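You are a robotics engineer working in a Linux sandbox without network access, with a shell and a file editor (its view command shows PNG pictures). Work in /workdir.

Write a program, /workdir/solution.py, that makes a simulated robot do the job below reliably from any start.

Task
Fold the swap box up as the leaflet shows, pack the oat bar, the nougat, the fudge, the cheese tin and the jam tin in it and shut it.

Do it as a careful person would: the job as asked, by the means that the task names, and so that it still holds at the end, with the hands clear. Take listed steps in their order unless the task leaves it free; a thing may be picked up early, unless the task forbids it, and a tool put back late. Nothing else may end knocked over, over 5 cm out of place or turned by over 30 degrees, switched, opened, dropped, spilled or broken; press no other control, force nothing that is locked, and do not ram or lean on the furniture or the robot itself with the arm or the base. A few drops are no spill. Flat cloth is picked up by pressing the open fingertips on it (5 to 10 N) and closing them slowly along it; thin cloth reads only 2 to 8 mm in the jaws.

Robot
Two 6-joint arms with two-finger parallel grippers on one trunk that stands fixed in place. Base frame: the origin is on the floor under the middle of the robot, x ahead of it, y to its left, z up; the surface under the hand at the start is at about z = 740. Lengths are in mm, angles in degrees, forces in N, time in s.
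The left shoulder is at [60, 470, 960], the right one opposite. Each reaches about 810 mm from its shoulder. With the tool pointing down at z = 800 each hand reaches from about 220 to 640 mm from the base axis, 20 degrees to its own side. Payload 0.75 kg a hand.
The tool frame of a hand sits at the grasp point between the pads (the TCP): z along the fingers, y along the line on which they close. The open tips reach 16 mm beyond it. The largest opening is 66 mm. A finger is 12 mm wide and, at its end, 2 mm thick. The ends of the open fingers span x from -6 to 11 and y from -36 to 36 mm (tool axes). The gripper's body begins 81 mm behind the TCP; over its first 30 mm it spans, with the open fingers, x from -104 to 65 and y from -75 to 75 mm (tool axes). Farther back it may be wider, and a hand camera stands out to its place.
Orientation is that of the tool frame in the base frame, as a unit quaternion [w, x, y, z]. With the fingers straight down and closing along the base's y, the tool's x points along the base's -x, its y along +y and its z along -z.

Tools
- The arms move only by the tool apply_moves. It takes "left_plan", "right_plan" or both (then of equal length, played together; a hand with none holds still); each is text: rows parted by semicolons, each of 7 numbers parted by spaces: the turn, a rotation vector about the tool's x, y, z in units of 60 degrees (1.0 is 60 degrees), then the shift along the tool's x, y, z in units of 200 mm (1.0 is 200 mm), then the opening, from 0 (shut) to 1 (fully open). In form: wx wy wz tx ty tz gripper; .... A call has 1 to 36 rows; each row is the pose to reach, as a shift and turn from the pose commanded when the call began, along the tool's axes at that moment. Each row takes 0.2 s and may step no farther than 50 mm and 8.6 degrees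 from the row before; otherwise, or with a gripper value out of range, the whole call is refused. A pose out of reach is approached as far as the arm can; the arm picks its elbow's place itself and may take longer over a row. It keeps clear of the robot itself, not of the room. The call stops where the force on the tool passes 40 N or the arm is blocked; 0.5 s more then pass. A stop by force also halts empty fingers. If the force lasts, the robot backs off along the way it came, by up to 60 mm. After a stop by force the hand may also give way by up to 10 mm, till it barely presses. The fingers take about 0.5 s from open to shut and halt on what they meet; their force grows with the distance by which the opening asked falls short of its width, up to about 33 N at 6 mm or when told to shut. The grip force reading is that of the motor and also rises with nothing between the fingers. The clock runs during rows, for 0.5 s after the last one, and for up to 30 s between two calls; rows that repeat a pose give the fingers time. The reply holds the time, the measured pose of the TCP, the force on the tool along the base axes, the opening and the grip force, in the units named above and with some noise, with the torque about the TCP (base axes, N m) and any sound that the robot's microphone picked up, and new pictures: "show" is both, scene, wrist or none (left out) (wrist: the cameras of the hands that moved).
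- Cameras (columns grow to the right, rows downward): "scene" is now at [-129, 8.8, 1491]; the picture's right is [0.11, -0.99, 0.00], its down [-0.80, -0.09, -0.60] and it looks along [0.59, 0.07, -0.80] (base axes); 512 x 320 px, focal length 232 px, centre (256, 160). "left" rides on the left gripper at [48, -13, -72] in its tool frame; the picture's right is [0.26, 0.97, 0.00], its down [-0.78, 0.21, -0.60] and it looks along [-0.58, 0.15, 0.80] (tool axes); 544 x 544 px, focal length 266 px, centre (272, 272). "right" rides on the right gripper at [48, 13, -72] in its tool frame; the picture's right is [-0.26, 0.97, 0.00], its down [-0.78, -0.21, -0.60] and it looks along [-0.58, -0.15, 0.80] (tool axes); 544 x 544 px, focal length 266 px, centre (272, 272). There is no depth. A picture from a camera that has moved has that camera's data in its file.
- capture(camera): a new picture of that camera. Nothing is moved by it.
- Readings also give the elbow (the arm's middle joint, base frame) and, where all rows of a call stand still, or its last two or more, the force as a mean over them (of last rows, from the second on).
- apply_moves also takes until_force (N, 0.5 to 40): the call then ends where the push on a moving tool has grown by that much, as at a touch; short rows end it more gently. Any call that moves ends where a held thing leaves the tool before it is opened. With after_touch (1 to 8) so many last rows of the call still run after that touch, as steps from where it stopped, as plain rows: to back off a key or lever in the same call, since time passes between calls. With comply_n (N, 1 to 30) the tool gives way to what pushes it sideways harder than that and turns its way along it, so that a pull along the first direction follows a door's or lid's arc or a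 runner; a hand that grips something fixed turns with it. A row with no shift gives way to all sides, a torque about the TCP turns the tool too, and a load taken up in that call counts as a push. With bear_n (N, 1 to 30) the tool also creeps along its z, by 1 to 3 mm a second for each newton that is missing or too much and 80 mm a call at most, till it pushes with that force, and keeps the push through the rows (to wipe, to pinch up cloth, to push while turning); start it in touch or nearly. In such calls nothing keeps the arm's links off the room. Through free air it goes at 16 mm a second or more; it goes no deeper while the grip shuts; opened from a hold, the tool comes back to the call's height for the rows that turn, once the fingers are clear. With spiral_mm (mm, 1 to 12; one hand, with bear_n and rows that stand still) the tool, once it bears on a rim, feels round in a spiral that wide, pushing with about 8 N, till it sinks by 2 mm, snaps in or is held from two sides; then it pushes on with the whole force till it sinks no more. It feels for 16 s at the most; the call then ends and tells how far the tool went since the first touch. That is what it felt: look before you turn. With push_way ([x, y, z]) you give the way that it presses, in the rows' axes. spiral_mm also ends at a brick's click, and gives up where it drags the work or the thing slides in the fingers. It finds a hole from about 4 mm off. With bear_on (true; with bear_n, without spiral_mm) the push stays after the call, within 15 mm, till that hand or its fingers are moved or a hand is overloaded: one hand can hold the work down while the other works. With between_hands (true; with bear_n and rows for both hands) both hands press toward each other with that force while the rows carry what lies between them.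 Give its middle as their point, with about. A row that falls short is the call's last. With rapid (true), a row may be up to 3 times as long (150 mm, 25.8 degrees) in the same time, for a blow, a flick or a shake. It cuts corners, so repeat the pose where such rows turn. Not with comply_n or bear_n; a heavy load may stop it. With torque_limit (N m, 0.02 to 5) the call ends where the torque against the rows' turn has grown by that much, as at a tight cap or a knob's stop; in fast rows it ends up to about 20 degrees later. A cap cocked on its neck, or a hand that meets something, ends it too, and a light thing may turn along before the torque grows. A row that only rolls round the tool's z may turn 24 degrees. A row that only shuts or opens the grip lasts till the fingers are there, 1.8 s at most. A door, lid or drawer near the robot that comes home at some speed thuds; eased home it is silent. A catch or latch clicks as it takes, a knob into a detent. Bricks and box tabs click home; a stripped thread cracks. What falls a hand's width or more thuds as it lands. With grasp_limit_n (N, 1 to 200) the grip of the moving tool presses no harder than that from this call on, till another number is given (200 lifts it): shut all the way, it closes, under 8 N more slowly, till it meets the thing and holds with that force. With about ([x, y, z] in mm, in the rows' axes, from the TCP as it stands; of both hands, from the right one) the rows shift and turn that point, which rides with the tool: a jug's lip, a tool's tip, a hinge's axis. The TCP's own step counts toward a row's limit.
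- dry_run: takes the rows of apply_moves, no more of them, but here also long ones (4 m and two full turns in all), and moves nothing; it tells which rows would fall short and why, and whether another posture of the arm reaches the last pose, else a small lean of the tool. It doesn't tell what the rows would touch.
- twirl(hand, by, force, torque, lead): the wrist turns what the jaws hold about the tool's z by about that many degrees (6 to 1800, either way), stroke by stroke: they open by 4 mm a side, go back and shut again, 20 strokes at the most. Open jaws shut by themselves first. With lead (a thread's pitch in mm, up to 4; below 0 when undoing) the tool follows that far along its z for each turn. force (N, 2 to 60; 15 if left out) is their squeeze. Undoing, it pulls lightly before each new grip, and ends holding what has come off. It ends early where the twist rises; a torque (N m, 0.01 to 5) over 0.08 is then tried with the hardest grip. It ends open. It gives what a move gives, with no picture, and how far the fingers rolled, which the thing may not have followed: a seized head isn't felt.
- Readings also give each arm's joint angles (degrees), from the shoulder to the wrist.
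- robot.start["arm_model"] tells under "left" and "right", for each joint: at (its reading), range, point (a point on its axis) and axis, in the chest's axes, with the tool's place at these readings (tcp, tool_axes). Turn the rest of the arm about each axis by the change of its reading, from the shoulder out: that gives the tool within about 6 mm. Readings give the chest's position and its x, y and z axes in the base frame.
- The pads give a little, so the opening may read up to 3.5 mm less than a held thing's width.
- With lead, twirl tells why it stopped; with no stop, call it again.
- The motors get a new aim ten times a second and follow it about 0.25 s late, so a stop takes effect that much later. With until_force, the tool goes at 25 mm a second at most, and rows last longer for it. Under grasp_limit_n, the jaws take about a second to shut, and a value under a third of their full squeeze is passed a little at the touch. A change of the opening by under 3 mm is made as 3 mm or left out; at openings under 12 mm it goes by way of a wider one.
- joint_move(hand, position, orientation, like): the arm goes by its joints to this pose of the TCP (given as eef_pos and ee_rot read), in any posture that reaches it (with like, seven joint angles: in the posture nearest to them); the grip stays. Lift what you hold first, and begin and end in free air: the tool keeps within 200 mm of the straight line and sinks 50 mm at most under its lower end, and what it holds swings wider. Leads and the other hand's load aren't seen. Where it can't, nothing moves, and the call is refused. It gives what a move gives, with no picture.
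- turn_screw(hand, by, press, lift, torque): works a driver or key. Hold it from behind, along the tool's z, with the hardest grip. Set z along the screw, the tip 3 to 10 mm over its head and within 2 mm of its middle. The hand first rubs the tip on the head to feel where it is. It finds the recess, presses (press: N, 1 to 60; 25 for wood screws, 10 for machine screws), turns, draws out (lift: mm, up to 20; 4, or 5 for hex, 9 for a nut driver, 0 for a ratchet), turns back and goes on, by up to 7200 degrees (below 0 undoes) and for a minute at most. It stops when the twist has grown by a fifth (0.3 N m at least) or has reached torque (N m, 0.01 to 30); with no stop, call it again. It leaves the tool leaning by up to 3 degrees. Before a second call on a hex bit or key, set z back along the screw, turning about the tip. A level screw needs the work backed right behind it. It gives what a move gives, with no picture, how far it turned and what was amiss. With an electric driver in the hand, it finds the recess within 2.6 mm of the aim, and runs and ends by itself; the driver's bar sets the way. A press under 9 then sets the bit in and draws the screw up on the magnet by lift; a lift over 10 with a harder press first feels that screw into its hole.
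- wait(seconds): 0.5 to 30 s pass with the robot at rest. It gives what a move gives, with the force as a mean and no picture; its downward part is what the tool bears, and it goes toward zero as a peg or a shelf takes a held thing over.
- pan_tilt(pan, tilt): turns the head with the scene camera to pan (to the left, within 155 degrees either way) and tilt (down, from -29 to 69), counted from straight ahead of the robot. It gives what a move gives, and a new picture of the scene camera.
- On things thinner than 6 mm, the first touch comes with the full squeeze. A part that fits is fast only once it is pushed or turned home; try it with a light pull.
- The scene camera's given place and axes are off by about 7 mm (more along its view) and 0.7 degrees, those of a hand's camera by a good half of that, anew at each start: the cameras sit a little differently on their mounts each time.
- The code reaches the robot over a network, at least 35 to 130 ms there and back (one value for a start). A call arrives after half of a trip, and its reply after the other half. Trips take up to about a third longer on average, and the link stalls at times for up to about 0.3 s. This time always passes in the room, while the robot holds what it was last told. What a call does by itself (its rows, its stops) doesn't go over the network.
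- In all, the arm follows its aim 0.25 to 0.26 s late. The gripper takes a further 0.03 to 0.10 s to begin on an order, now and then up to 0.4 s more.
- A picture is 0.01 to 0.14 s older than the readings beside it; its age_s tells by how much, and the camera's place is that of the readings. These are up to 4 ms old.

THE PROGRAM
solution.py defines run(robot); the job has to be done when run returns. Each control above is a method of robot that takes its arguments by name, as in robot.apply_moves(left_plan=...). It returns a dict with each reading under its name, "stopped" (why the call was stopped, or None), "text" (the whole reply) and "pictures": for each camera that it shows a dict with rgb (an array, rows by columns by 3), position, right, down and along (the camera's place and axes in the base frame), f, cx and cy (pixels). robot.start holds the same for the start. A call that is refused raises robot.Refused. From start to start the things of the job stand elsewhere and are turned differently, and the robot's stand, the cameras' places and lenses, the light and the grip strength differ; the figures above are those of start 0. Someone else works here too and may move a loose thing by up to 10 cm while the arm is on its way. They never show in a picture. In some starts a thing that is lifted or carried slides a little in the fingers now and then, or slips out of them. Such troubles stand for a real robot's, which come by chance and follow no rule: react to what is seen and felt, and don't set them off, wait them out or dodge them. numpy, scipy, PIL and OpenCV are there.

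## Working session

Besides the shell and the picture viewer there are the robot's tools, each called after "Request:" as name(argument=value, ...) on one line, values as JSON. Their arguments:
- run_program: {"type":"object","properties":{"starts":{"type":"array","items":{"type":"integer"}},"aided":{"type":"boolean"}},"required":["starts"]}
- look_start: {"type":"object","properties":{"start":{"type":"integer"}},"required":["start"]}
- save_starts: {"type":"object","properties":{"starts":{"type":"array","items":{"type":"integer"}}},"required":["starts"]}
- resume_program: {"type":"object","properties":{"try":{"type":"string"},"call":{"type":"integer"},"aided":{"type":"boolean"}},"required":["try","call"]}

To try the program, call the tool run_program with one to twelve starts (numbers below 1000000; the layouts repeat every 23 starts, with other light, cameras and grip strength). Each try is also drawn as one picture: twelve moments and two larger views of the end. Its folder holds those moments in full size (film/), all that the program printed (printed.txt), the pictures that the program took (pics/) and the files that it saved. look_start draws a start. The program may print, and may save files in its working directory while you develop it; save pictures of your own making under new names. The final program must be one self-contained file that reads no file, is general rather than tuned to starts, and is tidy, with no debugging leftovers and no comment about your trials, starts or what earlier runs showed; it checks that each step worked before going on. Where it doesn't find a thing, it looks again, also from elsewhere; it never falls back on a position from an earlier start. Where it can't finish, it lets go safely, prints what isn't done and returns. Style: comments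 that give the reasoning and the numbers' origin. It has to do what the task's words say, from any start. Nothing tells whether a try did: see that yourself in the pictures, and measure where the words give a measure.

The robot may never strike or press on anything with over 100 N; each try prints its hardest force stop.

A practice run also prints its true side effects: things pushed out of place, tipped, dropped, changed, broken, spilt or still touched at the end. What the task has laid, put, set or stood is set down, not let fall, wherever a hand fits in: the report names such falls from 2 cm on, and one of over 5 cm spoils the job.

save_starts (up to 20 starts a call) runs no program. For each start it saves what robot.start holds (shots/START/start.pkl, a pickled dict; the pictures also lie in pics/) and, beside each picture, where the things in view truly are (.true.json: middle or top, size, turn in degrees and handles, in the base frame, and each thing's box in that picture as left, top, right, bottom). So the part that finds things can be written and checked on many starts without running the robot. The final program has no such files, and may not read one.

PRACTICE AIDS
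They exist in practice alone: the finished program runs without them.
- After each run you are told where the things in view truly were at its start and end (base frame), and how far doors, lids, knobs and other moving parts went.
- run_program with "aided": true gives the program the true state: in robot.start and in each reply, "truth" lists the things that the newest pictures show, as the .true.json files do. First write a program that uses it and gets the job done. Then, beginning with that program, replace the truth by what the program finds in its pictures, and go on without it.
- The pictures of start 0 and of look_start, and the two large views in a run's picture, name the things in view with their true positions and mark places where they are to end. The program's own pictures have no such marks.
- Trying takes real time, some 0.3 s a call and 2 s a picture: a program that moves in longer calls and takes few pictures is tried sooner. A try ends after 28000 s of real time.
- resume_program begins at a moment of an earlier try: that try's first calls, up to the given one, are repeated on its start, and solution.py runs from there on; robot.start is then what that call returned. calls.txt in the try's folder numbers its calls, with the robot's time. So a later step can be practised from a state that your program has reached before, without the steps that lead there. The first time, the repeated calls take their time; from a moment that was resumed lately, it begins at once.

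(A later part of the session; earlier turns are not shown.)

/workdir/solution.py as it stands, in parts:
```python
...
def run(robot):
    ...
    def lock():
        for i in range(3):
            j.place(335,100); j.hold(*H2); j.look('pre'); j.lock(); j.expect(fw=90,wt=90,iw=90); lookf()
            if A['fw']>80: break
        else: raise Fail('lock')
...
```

```bash
cd /workdir && cat eye.py && cat lib.py | head -130 && cat geo.py lg.sh cn.py
```

```text
import numpy as np, cv2
from lib import fk,SIDE
from scipy.spatial.transform import Rotation as Rot
Z=np.array([0,0,1.]); TABLE=740.
def turned(v):
    """rotation matrix of a rotation vector in degrees"""
    return cv2.Rodrigues(np.radians(np.array(v,float)))[0]
def mirrored(P,su=-1,sv=1): return [(su*u,sv*v) for u,v in P]
def both(P): return P+mirrored(P)[::-1]
SIDE_=[(101.5,-88.5),(150.5,-88.5),(150.5,88.5),(101.5,88.5)]
EAR=[(104.5,88.5),(104.5,143.5),(138.5,143.5),(148.5,125),(148.5,88.5)]
FEAR=[(104.5,-88.5),(104.5,-147),(138.5,-147),(148.5,-125),(148.5,-88.5)]
WING=[(97,147),(107,149.5),(117,157),(126,168),(133,182),(137,195),(137,292),(97,307)]
PANELS={'base':(None,None,None,both([(101.5,-91.5),(101.5,91.5)])),
 'Rs':('base',(101.5,0),(1,0),SIDE_),'Ls':('base',(-101.5,0),(-1,0),mirrored(SIDE_)),
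 'Rbe':('Rs',(125,88.5),(0,1),EAR),'Lbe':('Ls',(-125,88.5),(0,1),mirrored(EAR)),
 'Rfe':('Rs',(125,-88.5),(0,-1),FEAR),'Lfe':('Ls',(-125,-88.5),(0,-1),mirrored(FEAR)),
 'fw':('base',(0,-91.5),(0,-1),both([(103,-91.5),(103,-140.5)])),
 'wt':('fw',(0,-140.5),(0,-1),both([(99,-140.5),(99,-147.4)])),
 'iw':('wt',(0,-147.4),(0,-1),both([(98,-147.4),(96,-193)])),
 'bw':('base',(0,91.5),(0,1),both([(101.5,91.5),(101.5,140.7)])),
 'lid':('bw',(0,140.7),(0,1),both([(97,140.7),(97,313)])),
 'flap':('lid',(0,313),(0,1),both([(92,313),(80,355)])),
 'Rw':('lid',(97,230),(1,0),WING),'Lw':('lid',(-97,230),(-1,0),mirrored(WING))}
NAMES=list(PANELS); HINGES=NAMES[1:]
def outline_samples(pitch=7):
    """rows: panel, u, v, outward normal (2), kind (0 cut edge, else the index of the hinge)"""
    rows=[]
    for i,(name,(parent,h,n,P)) in enumerate(PANELS.items()):
        P=np.array(P,float); c=P.mean(0)
        for a,b in zip(P,np.roll(P,-1,0)):
            d=b-a; L=np.hypot(*d); out=np.array([d[1],-d[0]])/L; out*=np.sign(out@(a-c))
            if any(k[0]==name and abs((a-k[1])@k[2])+abs((b-k[1])@k[2])<.1 for k in PANELS.values()): continue
            hinge=parent and abs((a-h)@n)+abs((b-h)@n)<.1; m=max(1,int(L/pitch))
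            rows+=[(i,*(a+d*(k+.5)/m),*out,i if hinge else 0) for k in range(m)]
    rows=np.array(rows)
    rows[(rows[:,2]==-193)&(np.abs(np.abs(rows[:,1])-55.5)<17.5),2]=-196
    return rows
S=outline_samples(); OWN=S[:,0].astype(int); CREASE=S[:,5]>0
def halfplanes(P):
    P=np.array(P,float); d=np.roll(P,-1,0)-P; n=np.c_[d[:,1],-d[:,0]]/np.hypot(*d.T)[:,None]
    n*=np.sign(((P-P.mean(0))*n).sum(1))[:,None]; return n,(n*P).sum(1)
BOUNDS=[halfplanes(p[3]) for p in PANELS.values()]
SLABS=[np.array([(u,v,z) for u,v in p[3] for z in (-1.5,1.5)]) for p in PANELS.values()]
def frames(x):
    """x: place (2), yaw, hinge angles. Rotation and origin of each panel's mid-plane"""
    R=[turned(Z*x[2])]; t=[np.array([x[0],x[1],TABLE+1.5])]
    for a,(parent,h,n,_) in zip(x[3:],list(PANELS.values())[1:]):
        k=NAMES.index(parent); Q=turned([n[1]*a,-n[0]*a,0]); h=np.array([*h,0])
        R.append(R[k]@Q); t.append(R[k]@(h-Q@h)+t[k])
    return np.array(R),np.array(t)
def hits(F,eye,P,grow=0):
    """for rays from the eye through P: the distance to each panel in units of the way to P (inf: missed)"""
    out=[]
    for R,t,(n,d) in zip(*F,BOUNDS):
        e=(eye-t)@R; r=(P-eye)@R; s=-e[2]/(r[:,2]+1e-9); uv=e[:2]+r[:,:2]*s[:,None]
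        out.append(np.where((s>0)&((uv@n.T-d).max(1)<grow),s,np.inf))
    return np.array(out)
def skew(v): return np.cross(np.eye(3),v)
SPREAD={'scene':[6,6,6,.8,.8,.8],**{h:[1,.5,.7,2.5,2.5,2.5,6,6,2,3,3,4,.4,.4,.4] for h in SIDE}}
TAN=np.array([.6,.8],np.float32); ACROSS=np.array([.8,-.6],np.float32)
class View:
    def __init__(s,name,pic,q,mem,loaded=False):
        s.name=name; s.mem=mem; s.q=q; s.rgb=pic['rgb']; s.f=pic['f']; s.c=np.array([pic['cx'],pic['cy']])-.5
        s.given=np.array(pic['position'],float),np.c_[pic['right'],pic['down'],pic['along']]
        s.x=np.zeros(6); s.sigma=np.repeat((.7,.05) if name=='scene' else (2.5,1) if loaded else (1,.25),3); s.place()
        im=np.log(cv2.GaussianBlur(s.rgb.astype(np.float32),(0,0),.7)+4)
        s.lum=im.mean(2); s.hue=np.dstack([im[...,0]-im[...,1],im[...,1]-im[...,2]]); s.colours()
    def place(s):
        c=s.mem['calib'][s.name]; p,R=s.given
        if s.name=='scene': s.p0=s.pivot=p+c[:3]; s.R0=turned(c[3:])@R; s.A=np.eye(6); return
        t,T=fk(s.name,s.q); s.pivot,Q=fk(s.name,s.q+c[:6]); s.pivot=s.pivot+c[6:9]
        s.p0=s.pivot+Q@(T.T@(p-t)+c[9:12]); s.R0=Q@turned(c[12:])@T.T@R; k=np.pi/180
        J=fk(s.name,s.q+c[:6],True); J[:3]*=1000*k
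        s.A=np.c_[J,np.eye(6)[:,:3],np.block([[Q,skew(s.p0-s.pivot)@Q*k],[0*Q,Q]])]
    def pose(s,x=None):
        x=s.x if x is None else x; Q=turned(x[3:]); return s.pivot+Q@(s.p0-s.pivot)+x[:3],Q@s.R0
    def project(s,P,x=None):
        p,R=s.pose(x); d=(P-p)@R; return s.c+s.f*d[...,:2]/np.maximum(d[...,2:],1)
    def ray(s,uv):
        p,R=s.pose(); uv=(np.array(uv,float)-s.c)/s.f; return np.concatenate([uv,np.ones_like(uv[...,:1])],-1)@R.T
    def onto(s,uv,z=TABLE):
        p=s.pose()[0]; d=s.ray(uv); return p+d*(z-p[2])/d[...,2:]
    def at(s,im,uv,fill=0):
        uv=uv.astype(np.float32); return cv2.remap(im,uv[...,0],uv[...,1],cv2.INTER_LINEAR,borderValue=fill)
    def colours(s):
        if s.name not in s.mem['tan']:
            P=np.stack(np.meshgrid(np.arange(250,570,5.),np.arange(-150,400,5.),TABLE),-1)[:,:,0]; uv=s.project(P)
            hue,lum=s.at(s.hue,uv).reshape(-1,2),s.at(s.lum,uv).ravel(); hue=hue[lum>np.percentile(lum,90)-.9]; t=hue@TAN
            lo,hi=np.percentile(t,(8,92)); card,table=np.median(hue[t>(lo+hi)/2],0),np.median(hue[t<(lo+hi)/2],0)
            s.mem['tan'][s.name]=card,(card-table)@TAN
        card,gap=s.mem['tan'][s.name]; rel=s.hue-card; t=rel@TAN/gap
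        s.card=(np.clip(1+t,0,1)*np.clip(2-np.abs(rel@ACROSS)/.1,0,1)*np.clip(3-t*2.5,0,1)).astype(np.float32)
        s.level=np.percentile(s.lum[s.card>.85],60) if (s.card>.85).any() else s.lum.mean()
        s.card*=np.clip((s.lum-s.level+1.3)/.3,0,1)
        dark=((s.card<.6)&(s.lum<s.level-.2)).astype(np.uint8)
        dark=cv2.morphologyEx(dark,cv2.MORPH_OPEN,np.ones((4,4)))
        s.free=1-cv2.dilate(dark,np.ones((5,5))).astype(np.float32)
    def silhouette(s,F,k=2):
        im=np.zeros(s.lum[::k,::k].shape,np.uint8); eye,Rc=s.pose()
        for R,t,P in zip(*F,SLABS):
            P=P@R.T+t
            if ((P-eye)@Rc[:,2]).min()>15: cv2.fillConvexPoly(im,cv2.convexHull(np.round(s.project(P)*16/k).astype(np.int32)),1,shift=4)
        return im
    def edges(s,F,pick=None,inside=True):
        """the outline points that this camera can see: index, point in the panel, pixel, outward normal, kind, mm a pixel"""
        i=np.arange(len(S)) if pick is None else np.flatnonzero(pick); R,t=F[0][OWN[i]],F[1][OWN[i]]; eye,Rc=s.pose()
        out=R[:,:,0]*S[i,3:4]+R[:,:,1]*S[i,4:5]; up=R[:,:,2]; P=t+R[:,:,0]*S[i,1:2]+R[:,:,1]*S[i,2:3]; sight=P-eye
        face=-np.sign((sight*up).sum(1)); far=np.sign((sight*out).sum(1))
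        q=np.c_[S[i,1:3],1.5*face*np.where(CREASE[i],1,far)]; P=P+up*q[:,2:]
        uv=s.project(P); tangent=s.project(P+np.cross(up,out))-uv; n=tangent[:,::-1]*[1,-1]; n/=np.hypot(*n.T)[:,None]+1e-9
        n*=np.sign((n*(s.project(P+out)-uv)).sum(1))[:,None]; depth=(P-eye)@Rc[:,2]
        H=hits(F,eye,P,1); H[OWN[i],np.arange(len(i))]=np.inf
        ok=(depth>20)&(H.min(0)>1-5/np.linalg.norm(sight,axis=1))&((uv>0).all(1)&(uv<s.c*2).all(1)|(not inside))&(np.hypot(*tangent.T)*depth/s.f>.25)
        backed=np.isfinite(hits(F,eye,eye+s.ray(uv+n*3))).any(0)
        kind=np.where(backed,np.where(CREASE[i],2,1),0)
        return [a[ok] for a in (i,q,uv,n,kind,depth/s.f)]
    def response(s,uv,n,kind,scale,reach):
        """edge strength (0..1) at each pixel along the normals"""
        k=np.arange(-reach-2,reach+3); t=n[:,::-1]*[1,-1]
        def profile(im,wide=1): return np.mean([s.at(im,uv[:,None]+n[:,None]*k[:,None]+t[:,None]*d*wide) for d in (-1.5,0,1.5)],0)
        card,lum,free=profile(s.card),profile(s.lum),profile(s.free)
        step=lambda a:(a[:,:-4]+a[:,1:-3]-a[:,3:-1]-a[:,4:])/2
        rim=np.clip(step(card)/.8,0,1)
        shade=np.tanh(np.abs(step(lum))/.2)*np.minimum(card[:,:-4],card[:,4:])
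        clear=np.minimum(free[:,:-4],free[:,4:])>.9
        return np.where(kind[:,None]==0,rim,shade*.6)*clear,clear
def find(v,x,span,swing):
    """coarse search for the box's place: its panels should cover card and have table round them"""
    x=np.array(x,float); F=frames(x); i,q,uv,n,kind,scale=v.edges(F,inside=False); rim=kind==0
    P=(np.einsum('nij,nj->ni',F[0][OWN[i]],q)+F[1][OWN[i]])[rim][::2]-[*x[:2],0]; n=n[rim][::2]
    g=np.arange(-span,span+1,8.); G=np.stack(np.meshgrid(g+x[0],g+x[1],0),-1).reshape(-1,1,3)
    k=12/np.median(scale); sure=cv2.GaussianBlur((v.card*2-1)*v.free,(0,0),k/2); best=-9
    for a in np.arange(-swing,swing+1,3.):
        uv=v.project(P@turned(Z*a).T+G); score=(v.at(sure,uv-n*k)-v.at(sure,uv+n*k)).mean(1)
        if score.max()>best: best=score.max(); place=[*G[score.argmax(),0,:2],x[2]+a]
    x[:3]=place
    return x
def fit(views,x0,sigma,reaches=(16,12,8,5,3,3),x=None,calibrate=False,pick=None):
    x=np.array(x0 if x is None else x,float); free=np.flatnonzero(sigma>0); m=len(free); calib=views[0].mem['calib']
    cams=list(calib) if calibrate else []; prior=1/np.concatenate([sigma[free]]+[v.sigma for v in views]+[SPREAD[c] for c in cams])**2
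    N=len(prior); first=dict(zip(cams,np.cumsum([m+6*len(views)]+[len(calib[c]) for c in cams])))
    for reach in reaches:
        F=frames(x); moved=[frames(x+.01*np.eye(len(x))[k]) for k in free]
        off=np.concatenate([(x-x0)[free]]+[v.x for v in views]+[calib[c] for c in cams]); rows=[np.zeros((0,N+3))]
        for j,v in enumerate(views):
            i,q,uv,n,kind,scale=v.edges(F,pick); v.seen=v.met=0
            if len(i)<3: continue
            wide=max(2,min(40,int(round(reach/np.median(scale)))))
            r,clear=v.response(uv,n,kind,scale,wide); k=np.arange(-wide,wide+1)
            r[kind>(reach<=8)]=0
            best=(r*np.exp(-.5*(k/wide)**2))[:,1:-1].argmax(1)+1; a,b,c=[r[np.arange(len(i)),best+d] for d in (-1,0,1)]
            e=k[best]+np.clip((c-a)/(2*np.maximum(2*b-a-c,1e-3)),-1,1); ok=b>.2
            place=lambda F:np.einsum('nij,nj->ni',F[0][OWN[i]],q)+F[1][OWN[i]]
            J=np.zeros((len(i),N)); P=place(F)
            for c_,G in enumerate(moved): J[:,c_]=((v.project(place(G))-uv)*n).sum(1)*100
            K=J[:,m+6*j:][:,:6]=np.array([((v.project(P,v.x+.01*d)-uv)*n).sum(1)*100 for d in np.eye(6)]).T
            if calibrate: J[:,first[v.name]:][:,:v.A.shape[1]]=K@v.A
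            noise=np.hypot(.6*scale,np.where(kind==0,.6,1.5))
            rows.append(np.c_[J*scale[:,None],e*scale,b/(2*noise)**2,noise][ok])
            rim=(kind==0)&clear[:,wide]; v.seen=rim.sum(); v.met=(rim&ok&(np.abs(e)*scale<2+noise)).sum()
        rows=np.concatenate(rows); J=rows[:,:N]; e,w,noise=rows[:,N:].T; d=np.zeros(N)
        for tol in (reach,reach/2,reach/3,reach/4):
            k=w/(1+((e-J@d)/np.maximum(tol,noise*1.5))**2)**2; A=J.T*k@J+np.diag(prior); d=np.linalg.solve(A,J.T*k@e-prior*off)
        x[free]+=d[:m]
        for c in cams: calib[c]=calib[c]+d[first[c]:][:len(calib[c])]
        for j,v in enumerate(views): v.x=v.x+d[m+6*j:][:6]; v.place()
    spread=np.zeros(len(x)); spread[free]=np.sqrt(np.diag(np.linalg.inv(A))[:m])
    return x,spread
def calibrate(views):
    """views: the scene first, then the hands' views of the flat blank"""
    x=find(views[0],np.r_[390,65,8,np.zeros(14)],140,45); sigma=np.r_[30,30,10,np.zeros(14)]
    x0,_=fit(views[:1],x,sigma)
    return fit(views,x0,sigma,(40,40,25,16,8,5,3,3),calibrate=True)[0]
def draw(v,x,scale=1):
    im=cv2.resize(v.rgb[:,:,::-1].copy(),None,fx=scale,fy=scale,interpolation=cv2.INTER_CUBIC)
    i,q,uv,n,kind,_=v.edges(frames(x))
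    for p,k in zip((uv+.5)*scale-.5,kind): cv2.circle(im,tuple(np.round(p*4).astype(int).tolist()),4,[(0,0,255),(255,0,0),(0,255,0)][k],-1,cv2.LINE_AA,2)
    return im
import numpy as np, cv2, pickle
from scipy.spatial.transform import Rotation as Rot
np.set_printoptions(precision=1,suppress=True,linewidth=200)
def q2R(q): return Rot.from_quat([q[1],q[2],q[3],q[0]]).as_matrix()
def R2q(R):
    q=Rot.from_matrix(R).as_quat(); return [q[3],q[0],q[1],q[2]]
def unit(v): v=np.array(v,float); return v/np.linalg.norm(v)
def rot(ax,deg): return Rot.from_rotvec(unit(ax)*np.radians(deg)).as_matrix()
def frame(z,y):
    z=unit(z); y=np.array(y,float); y=unit(y-z*(y@z)); return np.c_[np.cross(y,z),y,z]
DOWN=frame([0,0,-1],[0,1,0])
class Bot:
    def __init__(s,robot):
        s.r=robot; s.last=robot.start
        s.cmd={h:[s.pos(h),s.R(h)] for h in('left','right')}
        s.grip={h:min(1,s.last[h+'_grip_width']/66) for h in('left','right')}
    def pos(s,h): return np.array(s.last[h+'_eef_pos'],float)
    def R(s,h): return q2R(s.last[h+'_ee_rot'])
    def F(s,h): return np.array(s.last[h+'_force'],float)
    def rows(s,h,path):
        p0,R0=s.cmd[h]; out=[]
        for p,R,g in path:
            w=np.degrees(Rot.from_matrix(R0.T@R).as_rotvec())/60; t=R0.T@(p-p0)/200
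            out.append(' '.join('%.5f'%v for v in [*w,*t,g]))
        return ';'.join(out)
    def interp(s,h,wps,step=40,ang=8,n=None):
        p0,R0=s.cmd[h]; g0=s.grip[h]; path=[]
        for p,R,g in wps:
            p=p0 if p is None else np.array(p,float); R=R0 if R is None else R; g=g0 if g is None else g
            rv=Rot.from_matrix(R0.T@R).as_rotvec()
            k=n or max(1,int(np.ceil(max(np.linalg.norm(p-p0)/step,np.degrees(np.linalg.norm(rv))/ang))))
            for i in range(1,k+1): path.append((p0+(p-p0)*i/k,R0@Rot.from_rotvec(rv*i/k).as_matrix(),g))
            p0,R0,g0=p,R,g
        return path
    def play(s,paths,show=None,**kw):
        n=max(len(p) for p in paths.values())
        paths={h:p+[p[-1]]*(n-len(p)) for h,p in paths.items()}
        for a in range(0,n,36):
            args={h+'_plan':s.rows(h,p[a:a+36]) for h,p in paths.items()}
            if show and a+36>=n: args['show']=show
            s.last=s.r.apply_moves(**args,**kw)
            for h,p in paths.items():
                e=p[a:a+36][-1]; s.cmd[h]=[e[0],e[1]]; s.grip[h]=e[2]
            if s.last['stopped']:
                print('STOPPED',s.last['stopped'])
                for h in paths: s.cmd[h]=[s.pos(h),s.R(h)]
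                break
        return s.last
    def go(s,h,p=None,R=None,g=None,step=40,ang=8,**kw):
        return s.play({h:s.interp(h,[(p,R,g)],step,ang)},**kw)
    def rep(s,h,tag=''):
        print(tag,h,'t',s.last['t'],'pos',s.pos(h),'err',s.pos(h)-s.cmd[h][0],'rerr',np.degrees(Rot.from_matrix(s.R(h)@s.cmd[h][1].T).as_rotvec()),'F',s.F(h),'w',s.last[h+'_grip_width'],s.last[h+'_grip_force'],'J',s.last[h+'_joint angles'])
def camR(h,look,up):
    """tool orientation so the hand camera looks along `look` with picture-up toward `up`"""
    sg=1 if h=='left' else -1
    C=np.c_[[0.26*sg,0.97,0],[-0.78,0.21*sg,-0.6],[-0.58,0.15*sg,0.8]]
    U,_,V=np.linalg.svd(C); C=U@V
    a=unit(look); d=-np.array(up,float); d=unit(d-a*(a@d))
    return np.c_[np.cross(d,a),d,a]@C.T
def campos(h): return np.array([48,-13 if h=='left' else 13,-72.])
SIDE={'left':1,'right':-1}
L1,L2,L3,OFF=305.94,300.,200.,11.31
def ik(h,p,R,flip=False):
    """joint angles (deg): yaw(left +), shoulder, elbow, roll, pitch, twist; None if out of reach"""
    w=np.array(p)-R[:,2]*L3-[60,470*SIDE[h],960]
    r=np.hypot(w[0],w[1]); az=np.arctan2(w[1],w[0]); d=np.hypot(r,w[2])
    if d>L1+L2-.5 or d<60: return None
    a=np.arccos((L1**2+d*d-L2**2)/(2*L1*d)); up=np.arctan2(w[2],r)+a
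    j2=90-np.degrees(up)-OFF
    el=np.degrees(np.arctan2(w[2]-L1*np.sin(up),r-L1*np.cos(up))); j4=90-j2-el
    B=rot([0,0,1],np.degrees(az))@rot([0,1,0],-el)
    M=B.T@R@np.array([[0,0,-1],[0,1,0],[1,0,0]])@rot([1,0,0],0)
    M=B.T@np.c_[R[:,2],R[:,1],-R[:,0]]
    j5,j6,j7=Rot.from_matrix(M).as_euler('XYX',degrees=True)
    if flip: j5,j6,j7=(j5+360)%360-180,-j6,(j7+360)%360-180
    return np.array([np.degrees(az),j2,j4,j5,j6,j7])
def margin(h,p,R):
    j=ik(h,p,R)
    if j is None: return -99
    return min(65-j[1],j[2]-14,120-j[4],170-abs(j[5]))

def extra(r):
    return ' | '.join(l for l in r['text'].split('\n') if not l.startswith(('t:','left_','right_','chest','head','left joints','right joints','stops so')))
SH={'left side':'Ls','right side':'Rs','left front ear':'Lfe','right front ear':'Rfe','left back ear':'Lbe','right back ear':'Rbe','front wall':'fw','wall top':'wt','inner wall':'iw','back wall':'bw','lid':'lid','lid flap':'flap','left lid wing':'Lw','right lid wing':'Rw'}
def tr(r):
    o=[]
    for t in r.get('truth') or []:
        n=t['name']
        if n=='swap box': o.insert(0,f"box{[int(v) for v in t['centre']]}y{t['yaw']:.0f}t{t['tilt']:.0f}")
        elif n[9:] in SH and 'now' in t and abs(t["now"])>.7: o.append(f"{SH[n[9:]]}={t[chr(110)+chr(111)+chr(119)]:.0f}")
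    return ' '.join(o)
def tipto(tip,R,g=0,f=0):
    """TCP for a fingertip at tip: f=+-1 picks a finger of the open hand"""
    return np.array(tip,float)-R@np.array([0,f*33*g,16.])
def fk(h,q,jac=False):
    S=np.array([60,470*SIDE[h],960.]); B0=rot([0,0,1],q[0]); a=np.radians(q[1]+OFF)
    E=S+B0@np.array([np.sin(a),0,np.cos(a)])*L1
    B=B0@rot([0,1,0],q[1]+q[2]-90); Wp=E+B[:,0]*L2
    B5=B@rot([1,0,0],q[3]); M=B5@rot([0,1,0],q[4])@rot([1,0,0],q[5])
    R=np.c_[-M[:,2],M[:,1],M[:,0]]; p=Wp+R[:,2]*L3
    if not jac: return p,R
    ax=[np.array([0,0,1.]),B0[:,1],B0[:,1],B[:,0],B5[:,1],R[:,2]]; pt=[S,S,E,Wp,Wp,Wp]
    return np.array([np.r_[np.cross(x,p-o)/1000,x] for x,o in zip(ax,pt)]).T
def boxpose(r):
    """origin and yaw matrix from the truth (dev only)"""
    T={t['name']:t for t in r['truth']}; t=T['swap box']
    c=np.array(t['centre'][:2]); yaw=t['yaw']
    P={'left side':(-101.5,0),'right side':(101.5,0),'front wall':(0,-91.5),'back wall':(0,91.5)}
    A=[(0,0)];Bq=[c]
    for k,v in P.items():
        if 'swap box '+k in T: A.append(v); Bq.append(T['swap box '+k]['pivot'][:2])
    if len(A)>2:
        A=np.array(A,float);Bq=np.array(Bq,float); a=A-A.mean(0); q=Bq-Bq.mean(0)
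        y2=np.degrees(np.arctan2((a[:,0]*q[:,1]-a[:,1]*q[:,0]).sum(),(a*q).sum())); yaw=np.clip(y2,yaw-.5,yaw+.5)
        c=Bq.mean(0)-rot([0,0,1],yaw)[:2,:2]@A.mean(0)
    return np.r_[c,740.],rot([0,0,1],yaw)
def hinge(r,k):
    for t in r.get('truth') or []:
        if SH.get(t['name'][9:])==k: return t['now']
    return np.nan
from lib import *
def spheres(h,p,R,g):
    w=33*g; S=[]
    for s in(-1,1):
        for z,r in((11,5),(-3,9),(-22,15),(-45,20),(-68,18)): S.append((0,s*(w+r*.45),z,r))
    S+=[(0,y,-93,16) for y in range(-60,61,20)]
    S+=[(0,0,-125,36),(0,0,-150,36),(-83,0,-122,29),(-52,0,-135,22),(52,-13*SIDE[h],-80,15),(30,-13*SIDE[h],-85,10),(0,0,-185,35),(0,0,-215,35)]
    S=np.array(S,float); P=p+S[:,:3]@R.T; r=S[:,3]
    q=ik(h,p,R)
    if q is not None:
        a=np.radians(q[1]+OFF); E=np.array([60,470*SIDE[h],960.])+rot([0,0,1],q[0])@np.array([np.sin(a),0,np.cos(a)])*L1
        Wp=p-R[:,2]*200; P=np.r_[P,[Wp+(E-Wp)*k/6 for k in range(1,7)]]; r=np.r_[r,[28]*6]
    return P,r
def gap(a,b):
    (P,r),(Q,s)=a,b
    return (np.linalg.norm(P[:,None]-Q[None],axis=2)-r[:,None]-s[None]).min()
#!/bin/bash
# lg.sh run start from [to] : compact log
sed -n "$([ $3 = 0 ] && echo 1 || echo "/== $3 /"),/== ${4:-99} /p" runs/0$1_start$2/log.txt | grep -v 'look pre' | sed 's/ d\[[^]]*\]\( [0-9]*\/[0-9]*\)*//; s/ box \[ */ [/; s/  */ /g; s/\[ /[/g; s/(the readings.*//' | cut -c1-170
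import pickle,sys,glob
"""cn.py run_start call|=stage [done]"""
r,st=sys.argv[1].split('_'); d='runs/%03d_start%s'%(int(r),st); H=pickle.load(open(d+'/state.pkl','rb'))
k=min(k for k in H if H[k]['mem'].get('done',0)>=int(sys.argv[2][1:])) if sys.argv[2][0]=='=' else int(sys.argv[2]); t=H[k]['t']
L=[l.split() for l in open(d+'/calls.txt') if l[0].isdigit()]
print(d,k,min((l for l in L if l[3]!='capture'),key=lambda l:abs(float(l[1])-t)))
open('resume.txt','w').write('/workdir/'+d+' '+' '.join(sys.argv[3:]))
```

```bash
cd /workdir && sed -i 's/j.place(335,100); j.hold(\*H2)/j.place(335,92); j.hold(*H2)/' solution.py && cat fake.py && python3 fake.py 3 2>&1 | tail -30
```

```text
"""offline stand-in: follows commands exactly, warns on reach / joint limits / hand clearance"""
import sys,os,json,copy; sys.path.insert(0,'/workdir')
from geo import *
class Fake:
    class Refused(Exception): pass
    fake=True; said={}
    def __init__(s,start=0):
        s.start=pickle.load(open(f'/workdir/shots/{start}/start.pkl','rb'))
        s.start['truth']=json.load(open(f'/workdir/shots/{start}/pics/000_scene.true.json'))['things']
        s.st={h:[np.array(s.start[h+'_eef_pos']),q2R(s.start[h+'_ee_rot']),1.] for h in SIDE}; s.n=0; s.t=0; s.log=[]; s.q={h:ik(h,*s.st[h][:2]) for h in SIDE}
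    def chk(s,w):
        from arm import near
        for h in SIDE:
            p,R,g=s.st[h]
            if ik(h,p,R) is None: w['reach '+h]=p; continue
            q=s.q[h]=near(h,p,R,s.q[h])
            if q[1]>68 or q[2]<11 or abs(q[3])>175 or q[4]>122 or q[4]<-100 or abs(q[5])>172: w['joint '+h]=q
            P,r=spheres(h,p,R,g); z=(P[10:,2]-r[10:]).min()-740
            if z<22: w['table '+h]=min(z,w.get('table '+h,99))
            z=(P[:,2]-r+999*(P[:,1]+r<400)).min()-740
            if z<55: w['parts '+h]=min(z,w.get('parts '+h,99))
            d=np.hypot(np.maximum(P[:,0]-175,0),np.maximum(P[:,2]-833,0))-r
            if d.min()<8: w['deck '+h]=min(d.min(),w.get('deck '+h,99))
        s.log.append((s.n,copy.deepcopy(s.st)))
        d=gap(*[spheres(h,*s.st[h]) for h in SIDE])
        if d<15 and d<w.get('hands',[99])[0]:
            (P,r),(Q,t)=[spheres(h,*s.st[h]) for h in SIDE]; D=np.linalg.norm(P[:,None]-Q[None],axis=2)-r[:,None]-t[None]; w['hands']=[d,*np.unravel_index(D.argmin(),D.shape)]
    def rep(s,w):
        s.n+=1
        for k,v in w.items():
            if s.n-s.said.get(k,-99)>6: print('  WARN call',s.n,sys._getframe(4).f_code.co_name,k,np.round(v,0))
            s.said[k]=s.n
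        r=dict(s.start); r.update(stopped=None,text='',t=s.t)
        for h in SIDE:
            p,R,g=s.st[h]; q=s.q[h]; k=-SIDE[h]
            r.update({h+'_eef_pos':p,h+'_ee_rot':R2q(R),h+'_grip_width':66*g,h+'_joint angles':[k*q[0],q[1],0,q[2],k*q[3],q[4],k*q[5]]})
        return r
    def apply_moves(s,left_plan=None,right_plan=None,**kw):
        pl={h:np.array([[float(v) for v in r.split()] for r in t.split(';')]) for h,t in(('left',left_plan),('right',right_plan)) if t}
        s0=copy.deepcopy(s.st); w={}
        for i in range(len(next(iter(pl.values())))):
            for h,rows in pl.items():
                p,R,g=s0[h]; r=rows[i]; s.st[h]=[p+R@r[3:6]*200,R@Rot.from_rotvec(np.radians(r[:3]*60)).as_matrix(),r[6]]
                if 'bear_n' in kw:
                    p,R,g=s.st[h]; p[2]+=743-min((p+R@[0,k*33*g,16])[2] for k in(-1,1))
            s.chk(w); s.t+=.2
        s.t+=.5
        return s.rep(w)
    def joint_move(s,hand,position,orientation,like=None):
        k=-SIDE[hand]; s.st[hand][:2]=np.array(position),q2R(orientation); s.q[hand]=np.array([k*like[0],like[1],like[3],k*like[4],like[5],k*like[6]]); w={}; s.chk(w); s.t+=2
        return s.rep(w)
    def capture(s,camera): return dict(s.start)
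    def wait(s,seconds): return s.rep({})
    def pan_tilt(s,**kw): return s.rep({})
if __name__=='__main__':
    import runpy,builtins
    os.makedirs('/tmp/fk',exist_ok=True); os.chdir('/tmp/fk')
    pr=print
    if 'v' not in sys.argv: builtins.print=lambda *a,**k: pr(*a,**k) if k or a and ('WARN c' in str(a[0]) or 'FAIL' in str(a[0])) else None
    import arm; arm.KP*=8
    f=Fake(int(sys.argv[1]) if len(sys.argv)>1 else 0); runpy.run_path('/workdir/solution.py')['run'](f); pr('calls',f.n,'t',f.t); pickle.dump(f.log,open('/tmp/fk/log.pkl','wb'))
  WARN call 120 edge hands [13. 21. 19.]
  WARN call 419 wing parts left 55.0
  WARN call 432 squeeze parts left 49.0
  WARN call 461 squeeze parts left 53.0
  WARN call 559 close parts left 51.0
calls 592 t 1034.6000000000686
```

Request:
run_program(starts=[2,3,11,5], aided=true)

```text
start 2: the program ran to its end; ended at 1333 s after 895 calls; force stops 0; side effects: none; picture: runs/079_start2/film.png
truly, at the start (base frame, mm): swap box middle [411.0, 85.0, 741.0], turned -2.0 degrees; oat bar middle [289.0, -210.0, 749.0], turned -102.0 degrees; swap box inside top [411.0, 87.0, 743.0], turned -2.0 degrees; nougat middle [416.0, -238.0, 749.0], turned -116.0 degrees; fudge middle [505.0, -202.0, 748.0], turned -102.0 degrees; cheese tin middle [319.0, -335.0, 749.0], turned -100.0 degrees; jam tin middle [585.0, -281.0, 749.0], turned -76.0 degrees; swap box left side middle [285.0, 90.0, 741.0], turned to 0.0 degrees (shut 90.0, open 0.0); swap box front wall middle [407.0, -31.0, 741.0], turned to -0.0 degrees (shut 90.0, open 0.0); swap box left front ear middle [281.0, -28.0, 741.0], turned to -0.0 degrees (shut 90.0, open 0.0); swap box wall top middle [406.0, -59.0, 741.0], turned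 to -0.0 degrees (shut 90.0, open 0.0); swap box inner wall middle [405.0, -86.0, 741.0], turned to 0.0 degrees (shut 90.0, open 0.0); swap box left back ear middle [289.0, 205.0, 741.0], turned to 0.0 degrees (shut 90.0, open 0.0); swap box back wall middle [415.0, 201.0, 741.0], turned to -0.0 degrees (shut 90.0, open 0.0); swap box right side middle [537.0, 81.0, 741.0], turned to 0.0 degrees (shut 90.0, open 0.0); swap box right front ear middle [533.0, -37.0, 741.0], turned to -0.0 degrees (shut 90.0, open 0.0)
truly, at the end (base frame, mm): swap box middle [331.0, 57.0, 741.0], turned 1.0 degrees; swap box inside top [331.0, 59.0, 743.0], turned 1.0 degrees; swap box wall top middle [333.0, -31.0, 791.0], turned to 82.5 degrees (shut 90.0, open 0.0); swap box front wall middle [333.0, -35.0, 766.0], turned to 89.5 degrees (shut 90.0, open 0.0); swap box inner wall middle [332.0, -28.0, 767.0], turned to 96.6 degrees (shut 90.0, open 0.0); swap box lid flap middle [332.0, -23.0, 764.0], turned to 85.1 degrees (shut 90.0, open 0.0); swap box lid middle [331.0, 64.0, 787.0], turned to 94.6 degrees (shut 90.0, open 0.0); swap box left lid wing middle [235.0, 60.0, 768.0], turned to 90.7 degrees (shut 90.0, open 0.0); swap box left side middle [230.0, 56.0, 766.0], turned to 89.9 degrees (shut 90.0, open 0.0); swap box back wall middle [330.0, 150.0, 766.0], turned to 87.6 degrees (shut 90.0, open 0.0); swap box right side middle [432.0, 59.0, 766.0], turned to 91.3 degrees (shut 90.0, open 0.0); napkin middle [489.0, -580.0, 758.0], its own corners [[440.0, -492.0, 746.0], [401.0, -663.0, 746.0], [580.0, -679.0, 754.0], [580.0, -508.0, 746.0]], 34% lying open; wooden tray middle [490.0, -580.0, 755.0], turned -90.0 degrees
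truly, parts that move: swap box left side turns from 90 (shut) to 0 (open) degrees: 0 at the start, 0 to 161.3 on the way, 89.9 at the end; swap box front wall turns from 90 (shut) to 0 (open) degrees: -0 at the start, -2.9 to 90.8 on the way, 89.5 at the end; swap box left front ear turns from 90 (shut) to 0 (open) degrees: -0 at the start, -78.8 to 172 on the way, 89.6 at the end; swap box wall top turns from 90 (shut) to 0 (open) degrees: -0 at the start, -0 to 98 on the way, 82.5 at the end; swap box inner wall turns from 90 (shut) to 0 (open) degrees: 0 at the start, 0 to 110.2 on the way, 96.6 at the end; swap box left back ear turns from 90 (shut) to 0 (open) degrees: 0 at the start, -78.9 to 172 on the way, 89.4 at the end; swap box back wall turns from 90 (shut) to 0 (open) degrees: -0 at the start, -2.3 to 90.6 on the way, 87.6 at the end; swap box right side turns from 90 (shut) to 0 (open) degrees: 0 at the start, 0 to 161 on the way, 91.3 at the end
FAIL 6 stopped @ 307
{'Rs': 91, 'Ls': 90, 'Rbe': 90, 'Lbe': 89, 'Rfe': 90, 'Lfe': 90, 'fw': 90, 'wt': 82, 'iw': 97, 'bw': 88, 'lid': 95, 'flap': 85, 'Rw': 94, 'Lw': 91}

start 3: the program ran to its end; ended at 885 s after 604 calls; force stops 1, the hardest at 50 N; side effects: swap box is still touched; picture: runs/079_start3/film.png
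truly, at the start (base frame, mm): swap box middle [367.0, 98.0, 741.0], turned 4.0 degrees; oat bar middle [361.0, -179.0, 749.0], turned -107.0 degrees; swap box inside top [367.0, 100.0, 743.0], turned 4.0 degrees; nougat middle [462.0, -176.0, 749.0], turned -98.0 degrees; fudge middle [536.0, -118.0, 748.0], turned -63.0 degrees; cheese tin middle [328.0, -335.0, 749.0], turned -85.0 degrees; jam tin middle [451.0, -337.0, 749.0], turned -95.0 degrees; swap box front wall middle [375.0, -18.0, 741.0], turned to -0.0 degrees (shut 90.0, open 0.0); swap box wall top middle [377.0, -46.0, 741.0], turned to -0.0 degrees (shut 90.0, open 0.0); swap box left side middle [241.0, 89.0, 741.0], turned to 0.0 degrees (shut 90.0, open 0.0); swap box inner wall middle [379.0, -73.0, 741.0], turned to 0.0 degrees (shut 90.0, open 0.0); swap box left front ear middle [250.0, -28.0, 741.0], turned to -0.0 degrees (shut 90.0, open 0.0); swap box right side middle [493.0, 107.0, 741.0], turned to 0.0 degrees (shut 90.0, open 0.0); swap box right front ear middle [501.0, -10.0, 741.0], turned to -0.0 degrees (shut 90.0, open 0.0); swap box back wall middle [359.0, 214.0, 741.0], turned to -0.0 degrees (shut 90.0, open 0.0); swap box left back ear middle [233.0, 205.0, 741.0], turned to 0.0 degrees (shut 90.0, open 0.0)
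truly, at the end (base frame, mm): swap box middle [341.0, 84.0, 741.0], turned 3.0 degrees; oat bar middle [372.0, -165.0, 749.0], turned -108.0 degrees; swap box inside top [341.0, 86.0, 743.0], turned 3.0 degrees; nougat middle [462.0, -176.0, 749.0], turned -98.0 degrees; fudge middle [530.0, -136.0, 748.0], turned -75.0 degrees; cheese tin middle [328.0, -335.0, 749.0], turned -85.0 degrees; jam tin middle [451.0, -337.0, 749.0], turned -95.0 degrees; swap box back wall middle [334.0, 200.0, 743.0], turned to 2.9 degrees (shut 90.0, open 0.0); swap box right back ear middle [415.0, 176.0, 771.0], turned to 92.4 degrees (shut 90.0, open 0.0); swap box right side middle [447.0, 90.0, 766.0], turned to 78.6 degrees (shut 90.0, open 0.0); swap box left back ear middle [255.0, 167.0, 772.0], turned to 90.7 degrees (shut 90.0, open 0.0); swap box left side middle [234.0, 78.0, 765.0], turned to 75.8 degrees (shut 90.0, open 0.0); swap box right front ear middle [423.0, 2.0, 771.0], turned to 93.4 degrees (shut 90.0, open 0.0); swap box front wall middle [347.0, -26.0, 758.0], turned to 41.1 degrees (shut 90.0, open 0.0); swap box left front ear middle [267.0, -7.0, 772.0], turned to 92.5 degrees (shut 90.0, open 0.0); swap box wall top middle [348.0, -47.0, 776.0], turned to -6.7 degrees (shut 90.0, open 0.0)
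truly, parts that move: swap box front wall turns from 90 (shut) to 0 (open) degrees: -0 at the start, -4 to 97.5 on the way, 41.1 at the end; swap box wall top turns from 90 (shut) to 0 (open) degrees: -0 at the start, -19.3 to 7.2 on the way, -6.7 at the end; swap box left side turns from 90 (shut) to 0 (open) degrees: 0 at the start, 0 to 161.3 on the way, 75.8 at the end; swap box inner wall turns from 90 (shut) to 0 (open) degrees: 0 at the start, -4.7 to 4 on the way, -0.9 at the end; swap box left front ear turns from 90 (shut) to 0 (open) degrees: -0 at the start, -78.8 to 172 on the way, 92.5 at the end; swap box right side turns from 90 (shut) to 0 (open) degrees: 0 at the start, 0 to 161.4 on the way, 78.6 at the end; swap box right front ear turns from 90 (shut) to 0 (open) degrees: -0 at the start, -78.8 to 172 on the way, 93.4 at the end; swap box back wall turns from 90 (shut) to 0 (open) degrees: -0 at the start, -1.7 to 26.5 on the way, 2.9 at the end
FAIL 9 stopped @ 334
FAIL 9 lock @ 479
{'Rs': 79, 'Ls': 76, 'Rbe': 92, 'Lbe': 91, 'Rfe': 93, 'Lfe': 92, 'fw': 41, 'wt': -7, 'bw': 3}

start 11: the program ran to its end; ended at 1072 s after 733 calls; force stops 0; side effects: none; picture: runs/079_start11/film.png
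truly, at the start (base frame, mm): swap box middle [384.0, 97.0, 741.0], turned 32.0 degrees; oat bar middle [256.0, -239.0, 749.0], turned -86.0 degrees; swap box inside top [383.0, 98.0, 743.0], turned 32.0 degrees; nougat middle [423.0, -178.0, 749.0], turned -78.0 degrees; fudge middle [504.0, -129.0, 748.0], turned -76.0 degrees; cheese tin middle [292.0, -355.0, 749.0], turned -76.0 degrees; jam tin middle [400.0, -337.0, 749.0], turned -53.0 degrees; swap box left side middle [276.0, 31.0, 741.0], turned to 0.0 degrees (shut 90.0, open 0.0); swap box front wall middle [444.0, -2.0, 741.0], turned to -0.0 degrees (shut 90.0, open 0.0); swap box left front ear middle [338.0, -69.0, 741.0], turned to -0.0 degrees (shut 90.0, open 0.0); swap box wall top middle [459.0, -26.0, 741.0], turned to -0.0 degrees (shut 90.0, open 0.0); swap box inner wall middle [473.0, -49.0, 741.0], turned to -0.0 degrees (shut 90.0, open 0.0); swap box back wall middle [323.0, 196.0, 741.0], turned to -0.0 degrees (shut 90.0, open 0.0); swap box left back ear middle [216.0, 129.0, 741.0], turned to 0.0 degrees (shut 90.0, open 0.0); swap box right side middle [491.0, 163.0, 741.0], turned to 0.0 degrees (shut 90.0, open 0.0); swap box right front ear middle [552.0, 63.0, 741.0], turned to -0.0 degrees (shut 90.0, open 0.0)
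truly, at the end (base frame, mm): swap box middle [335.0, 51.0, 741.0], turned 0.0 degrees; oat bar middle [256.0, -239.0, 749.0], turned -86.0 degrees; swap box inside top [335.0, 53.0, 743.0], turned 0.0 degrees; nougat middle [423.0, -178.0, 749.0], turned -78.0 degrees; fudge middle [504.0, -129.0, 748.0], turned -76.0 degrees; cheese tin middle [292.0, -355.0, 749.0], turned -76.0 degrees; jam tin middle [400.0, -337.0, 749.0], turned -53.0 degrees; swap box lid flap middle [336.0, 346.0, 856.0], turned to 56.2 degrees (shut 90.0, open 0.0); swap box right lid wing middle [432.0, 260.0, 819.0], turned to 92.8 degrees (shut 90.0, open 0.0); swap box lid middle [335.0, 265.0, 800.0], turned to -1.5 degrees (shut 90.0, open 0.0); swap box left lid wing middle [239.0, 260.0, 819.0], turned to 92.3 degrees (shut 90.0, open 0.0); swap box front wall middle [334.0, -41.0, 766.0], turned to 89.5 degrees (shut 90.0, open 0.0); swap box wall top middle [334.0, -37.0, 791.0], turned to 82.1 degrees (shut 90.0, open 0.0); swap box inner wall middle [334.0, -34.0, 767.0], turned to 97.0 degrees (shut 90.0, open 0.0); swap box back wall middle [335.0, 165.0, 753.0], turned to 26.5 degrees (shut 90.0, open 0.0); swap box right back ear middle [409.0, 137.0, 766.0], turned to 93.0 degrees (shut 90.0, open 0.0)
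truly, parts that move: swap box left side turns from 90 (shut) to 0 (open) degrees: 0 at the start, 0 to 161.3 on the way, 90.4 at the end; swap box front wall turns from 90 (shut) to 0 (open) degrees: -0 at the start, -1.4 to 91.3 on the way, 89.5 at the end; swap box left front ear turns from 90 (shut) to 0 (open) degrees: -0 at the start, -78.8 to 172.1 on the way, 89.6 at the end; swap box wall top turns from 90 (shut) to 0 (open) degrees: -0 at the start, -0.3 to 98.1 on the way, 82.1 at the end; swap box inner wall turns from 90 (shut) to 0 (open) degrees: -0 at the start, -0 to 110.9 on the way, 97 at the end; swap box back wall turns from 90 (shut) to 0 (open) degrees: -0 at the start, -2.4 to 38.3 on the way, 26.5 at the end; swap box left back ear turns from 90 (shut) to 0 (open) degrees: 0 at the start, -78.8 to 172 on the way, 92.7 at the end; swap box right side turns from 90 (shut) to 0 (open) degrees: 0 at the start, 0 to 161.2 on the way, 90.3 at the end
FAIL 14 stopped @ 569
{'Rs': 90, 'Ls': 90, 'Rbe': 93, 'Lbe': 93, 'Rfe': 90, 'Lfe': 90, 'fw': 90, 'wt': 82, 'iw': 97, 'bw': 26, 'flap': 56, 'Rw': 93, 'Lw': 92}

start 5: the program ran to its end; ended at 1378 s after 877 calls; force stops 0; side effects: none; picture: runs/079_start5/film.png
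truly, at the start (base frame, mm): swap box middle [319.0, 101.0, 741.0], turned 7.0 degrees; oat bar middle [302.0, -193.0, 749.0], turned -68.0 degrees; swap box inside top [319.0, 103.0, 743.0], turned 7.0 degrees; nougat middle [382.0, -195.0, 749.0], turned -113.0 degrees; fudge middle [504.0, -124.0, 748.0], turned -54.0 degrees; cheese tin middle [357.0, -323.0, 749.0], turned -102.0 degrees; jam tin middle [459.0, -329.0, 749.0], turned -96.0 degrees; swap box front wall middle [333.0, -14.0, 741.0], turned to -0.0 degrees (shut 90.0, open 0.0); swap box wall top middle [337.0, -42.0, 741.0], turned to -0.0 degrees (shut 90.0, open 0.0); swap box inner wall middle [340.0, -69.0, 741.0], turned to -0.0 degrees (shut 90.0, open 0.0); swap box right front ear middle [459.0, 0.0, 741.0], turned to -0.0 degrees (shut 90.0, open 0.0); swap box right side middle [444.0, 116.0, 741.0], turned to 0.0 degrees (shut 90.0, open 0.0); swap box left front ear middle [208.0, -31.0, 741.0], turned to -0.0 degrees (shut 90.0, open 0.0); napkin middle [439.0, -580.0, 758.0], its own corners [[389.0, -492.0, 746.0], [350.0, -663.0, 746.0], [529.0, -679.0, 754.0], [530.0, -508.0, 746.0]], 34% lying open; swap box back wall middle [305.0, 216.0, 741.0], turned to -0.0 degrees (shut 90.0, open 0.0); wooden tray middle [440.0, -580.0, 755.0], turned -90.0 degrees
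truly, at the end (base frame, mm): swap box middle [326.0, 51.0, 741.0], turned 1.0 degrees; oat bar middle [302.0, -193.0, 749.0], turned -68.0 degrees; swap box inside top [326.0, 53.0, 743.0], turned 1.0 degrees; swap box wall top middle [327.0, -37.0, 791.0], turned to 82.6 degrees (shut 90.0, open 0.0); swap box front wall middle [327.0, -40.0, 766.0], turned to 89.5 degrees (shut 90.0, open 0.0); swap box inner wall middle [327.0, -33.0, 767.0], turned to 96.5 degrees (shut 90.0, open 0.0); swap box lid flap middle [327.0, -29.0, 764.0], turned to 85.1 degrees (shut 90.0, open 0.0); swap box lid middle [326.0, 59.0, 787.0], turned to 94.6 degrees (shut 90.0, open 0.0); swap box left lid wing middle [230.0, 55.0, 768.0], turned to 93.2 degrees (shut 90.0, open 0.0); swap box left side middle [224.0, 50.0, 766.0], turned to 90.2 degrees (shut 90.0, open 0.0); swap box back wall middle [325.0, 144.0, 766.0], turned to 87.6 degrees (shut 90.0, open 0.0); swap box right side middle [427.0, 53.0, 766.0], turned to 90.0 degrees (shut 90.0, open 0.0); napkin middle [439.0, -580.0, 758.0], its own corners [[389.0, -492.0, 746.0], [350.0, -663.0, 746.0], [529.0, -679.0, 754.0], [530.0, -508.0, 746.0]], 34% lying open; wooden tray middle [440.0, -580.0, 755.0], turned -90.0 degrees; box leaflet middle [721.0, 19.0, 873.0], turned -93.0 degrees
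truly, parts that move: swap box front wall turns from 90 (shut) to 0 (open) degrees: -0 at the start, -2 to 91.2 on the way, 89.5 at the end; swap box wall top turns from 90 (shut) to 0 (open) degrees: -0 at the start, -0.2 to 98.3 on the way, 82.6 at the end; swap box inner wall turns from 90 (shut) to 0 (open) degrees: -0 at the start, -0 to 110.2 on the way, 96.5 at the end; swap box right front ear turns from 90 (shut) to 0 (open) degrees: -0 at the start, -78.8 to 172 on the way, 89.6 at the end; swap box right side turns from 90 (shut) to 0 (open) degrees: 0 at the start, 0 to 161.2 on the way, 90 at the end; swap box left front ear turns from 90 (shut) to 0 (open) degrees: -0 at the start, -74 to 172 on the way, 89.6 at the end; swap box back wall turns from 90 (shut) to 0 (open) degrees: -0 at the start, -2.3 to 90.6 on the way, 87.6 at the end; swap box right back ear turns from 90 (shut) to 0 (open) degrees: 0 at the start, -78.7 to 172 on the way, 89.4 at the end
FAIL 6 stopped @ 296
{'Rs': 90, 'Ls': 90, 'Rbe': 89, 'Lbe': 90, 'Rfe': 90, 'Lfe': 90, 'fw': 90, 'wt': 83, 'iw': 96, 'bw': 88, 'lid': 95, 'flap': 85, 'Rw': 94, 'Lw': 93}
```

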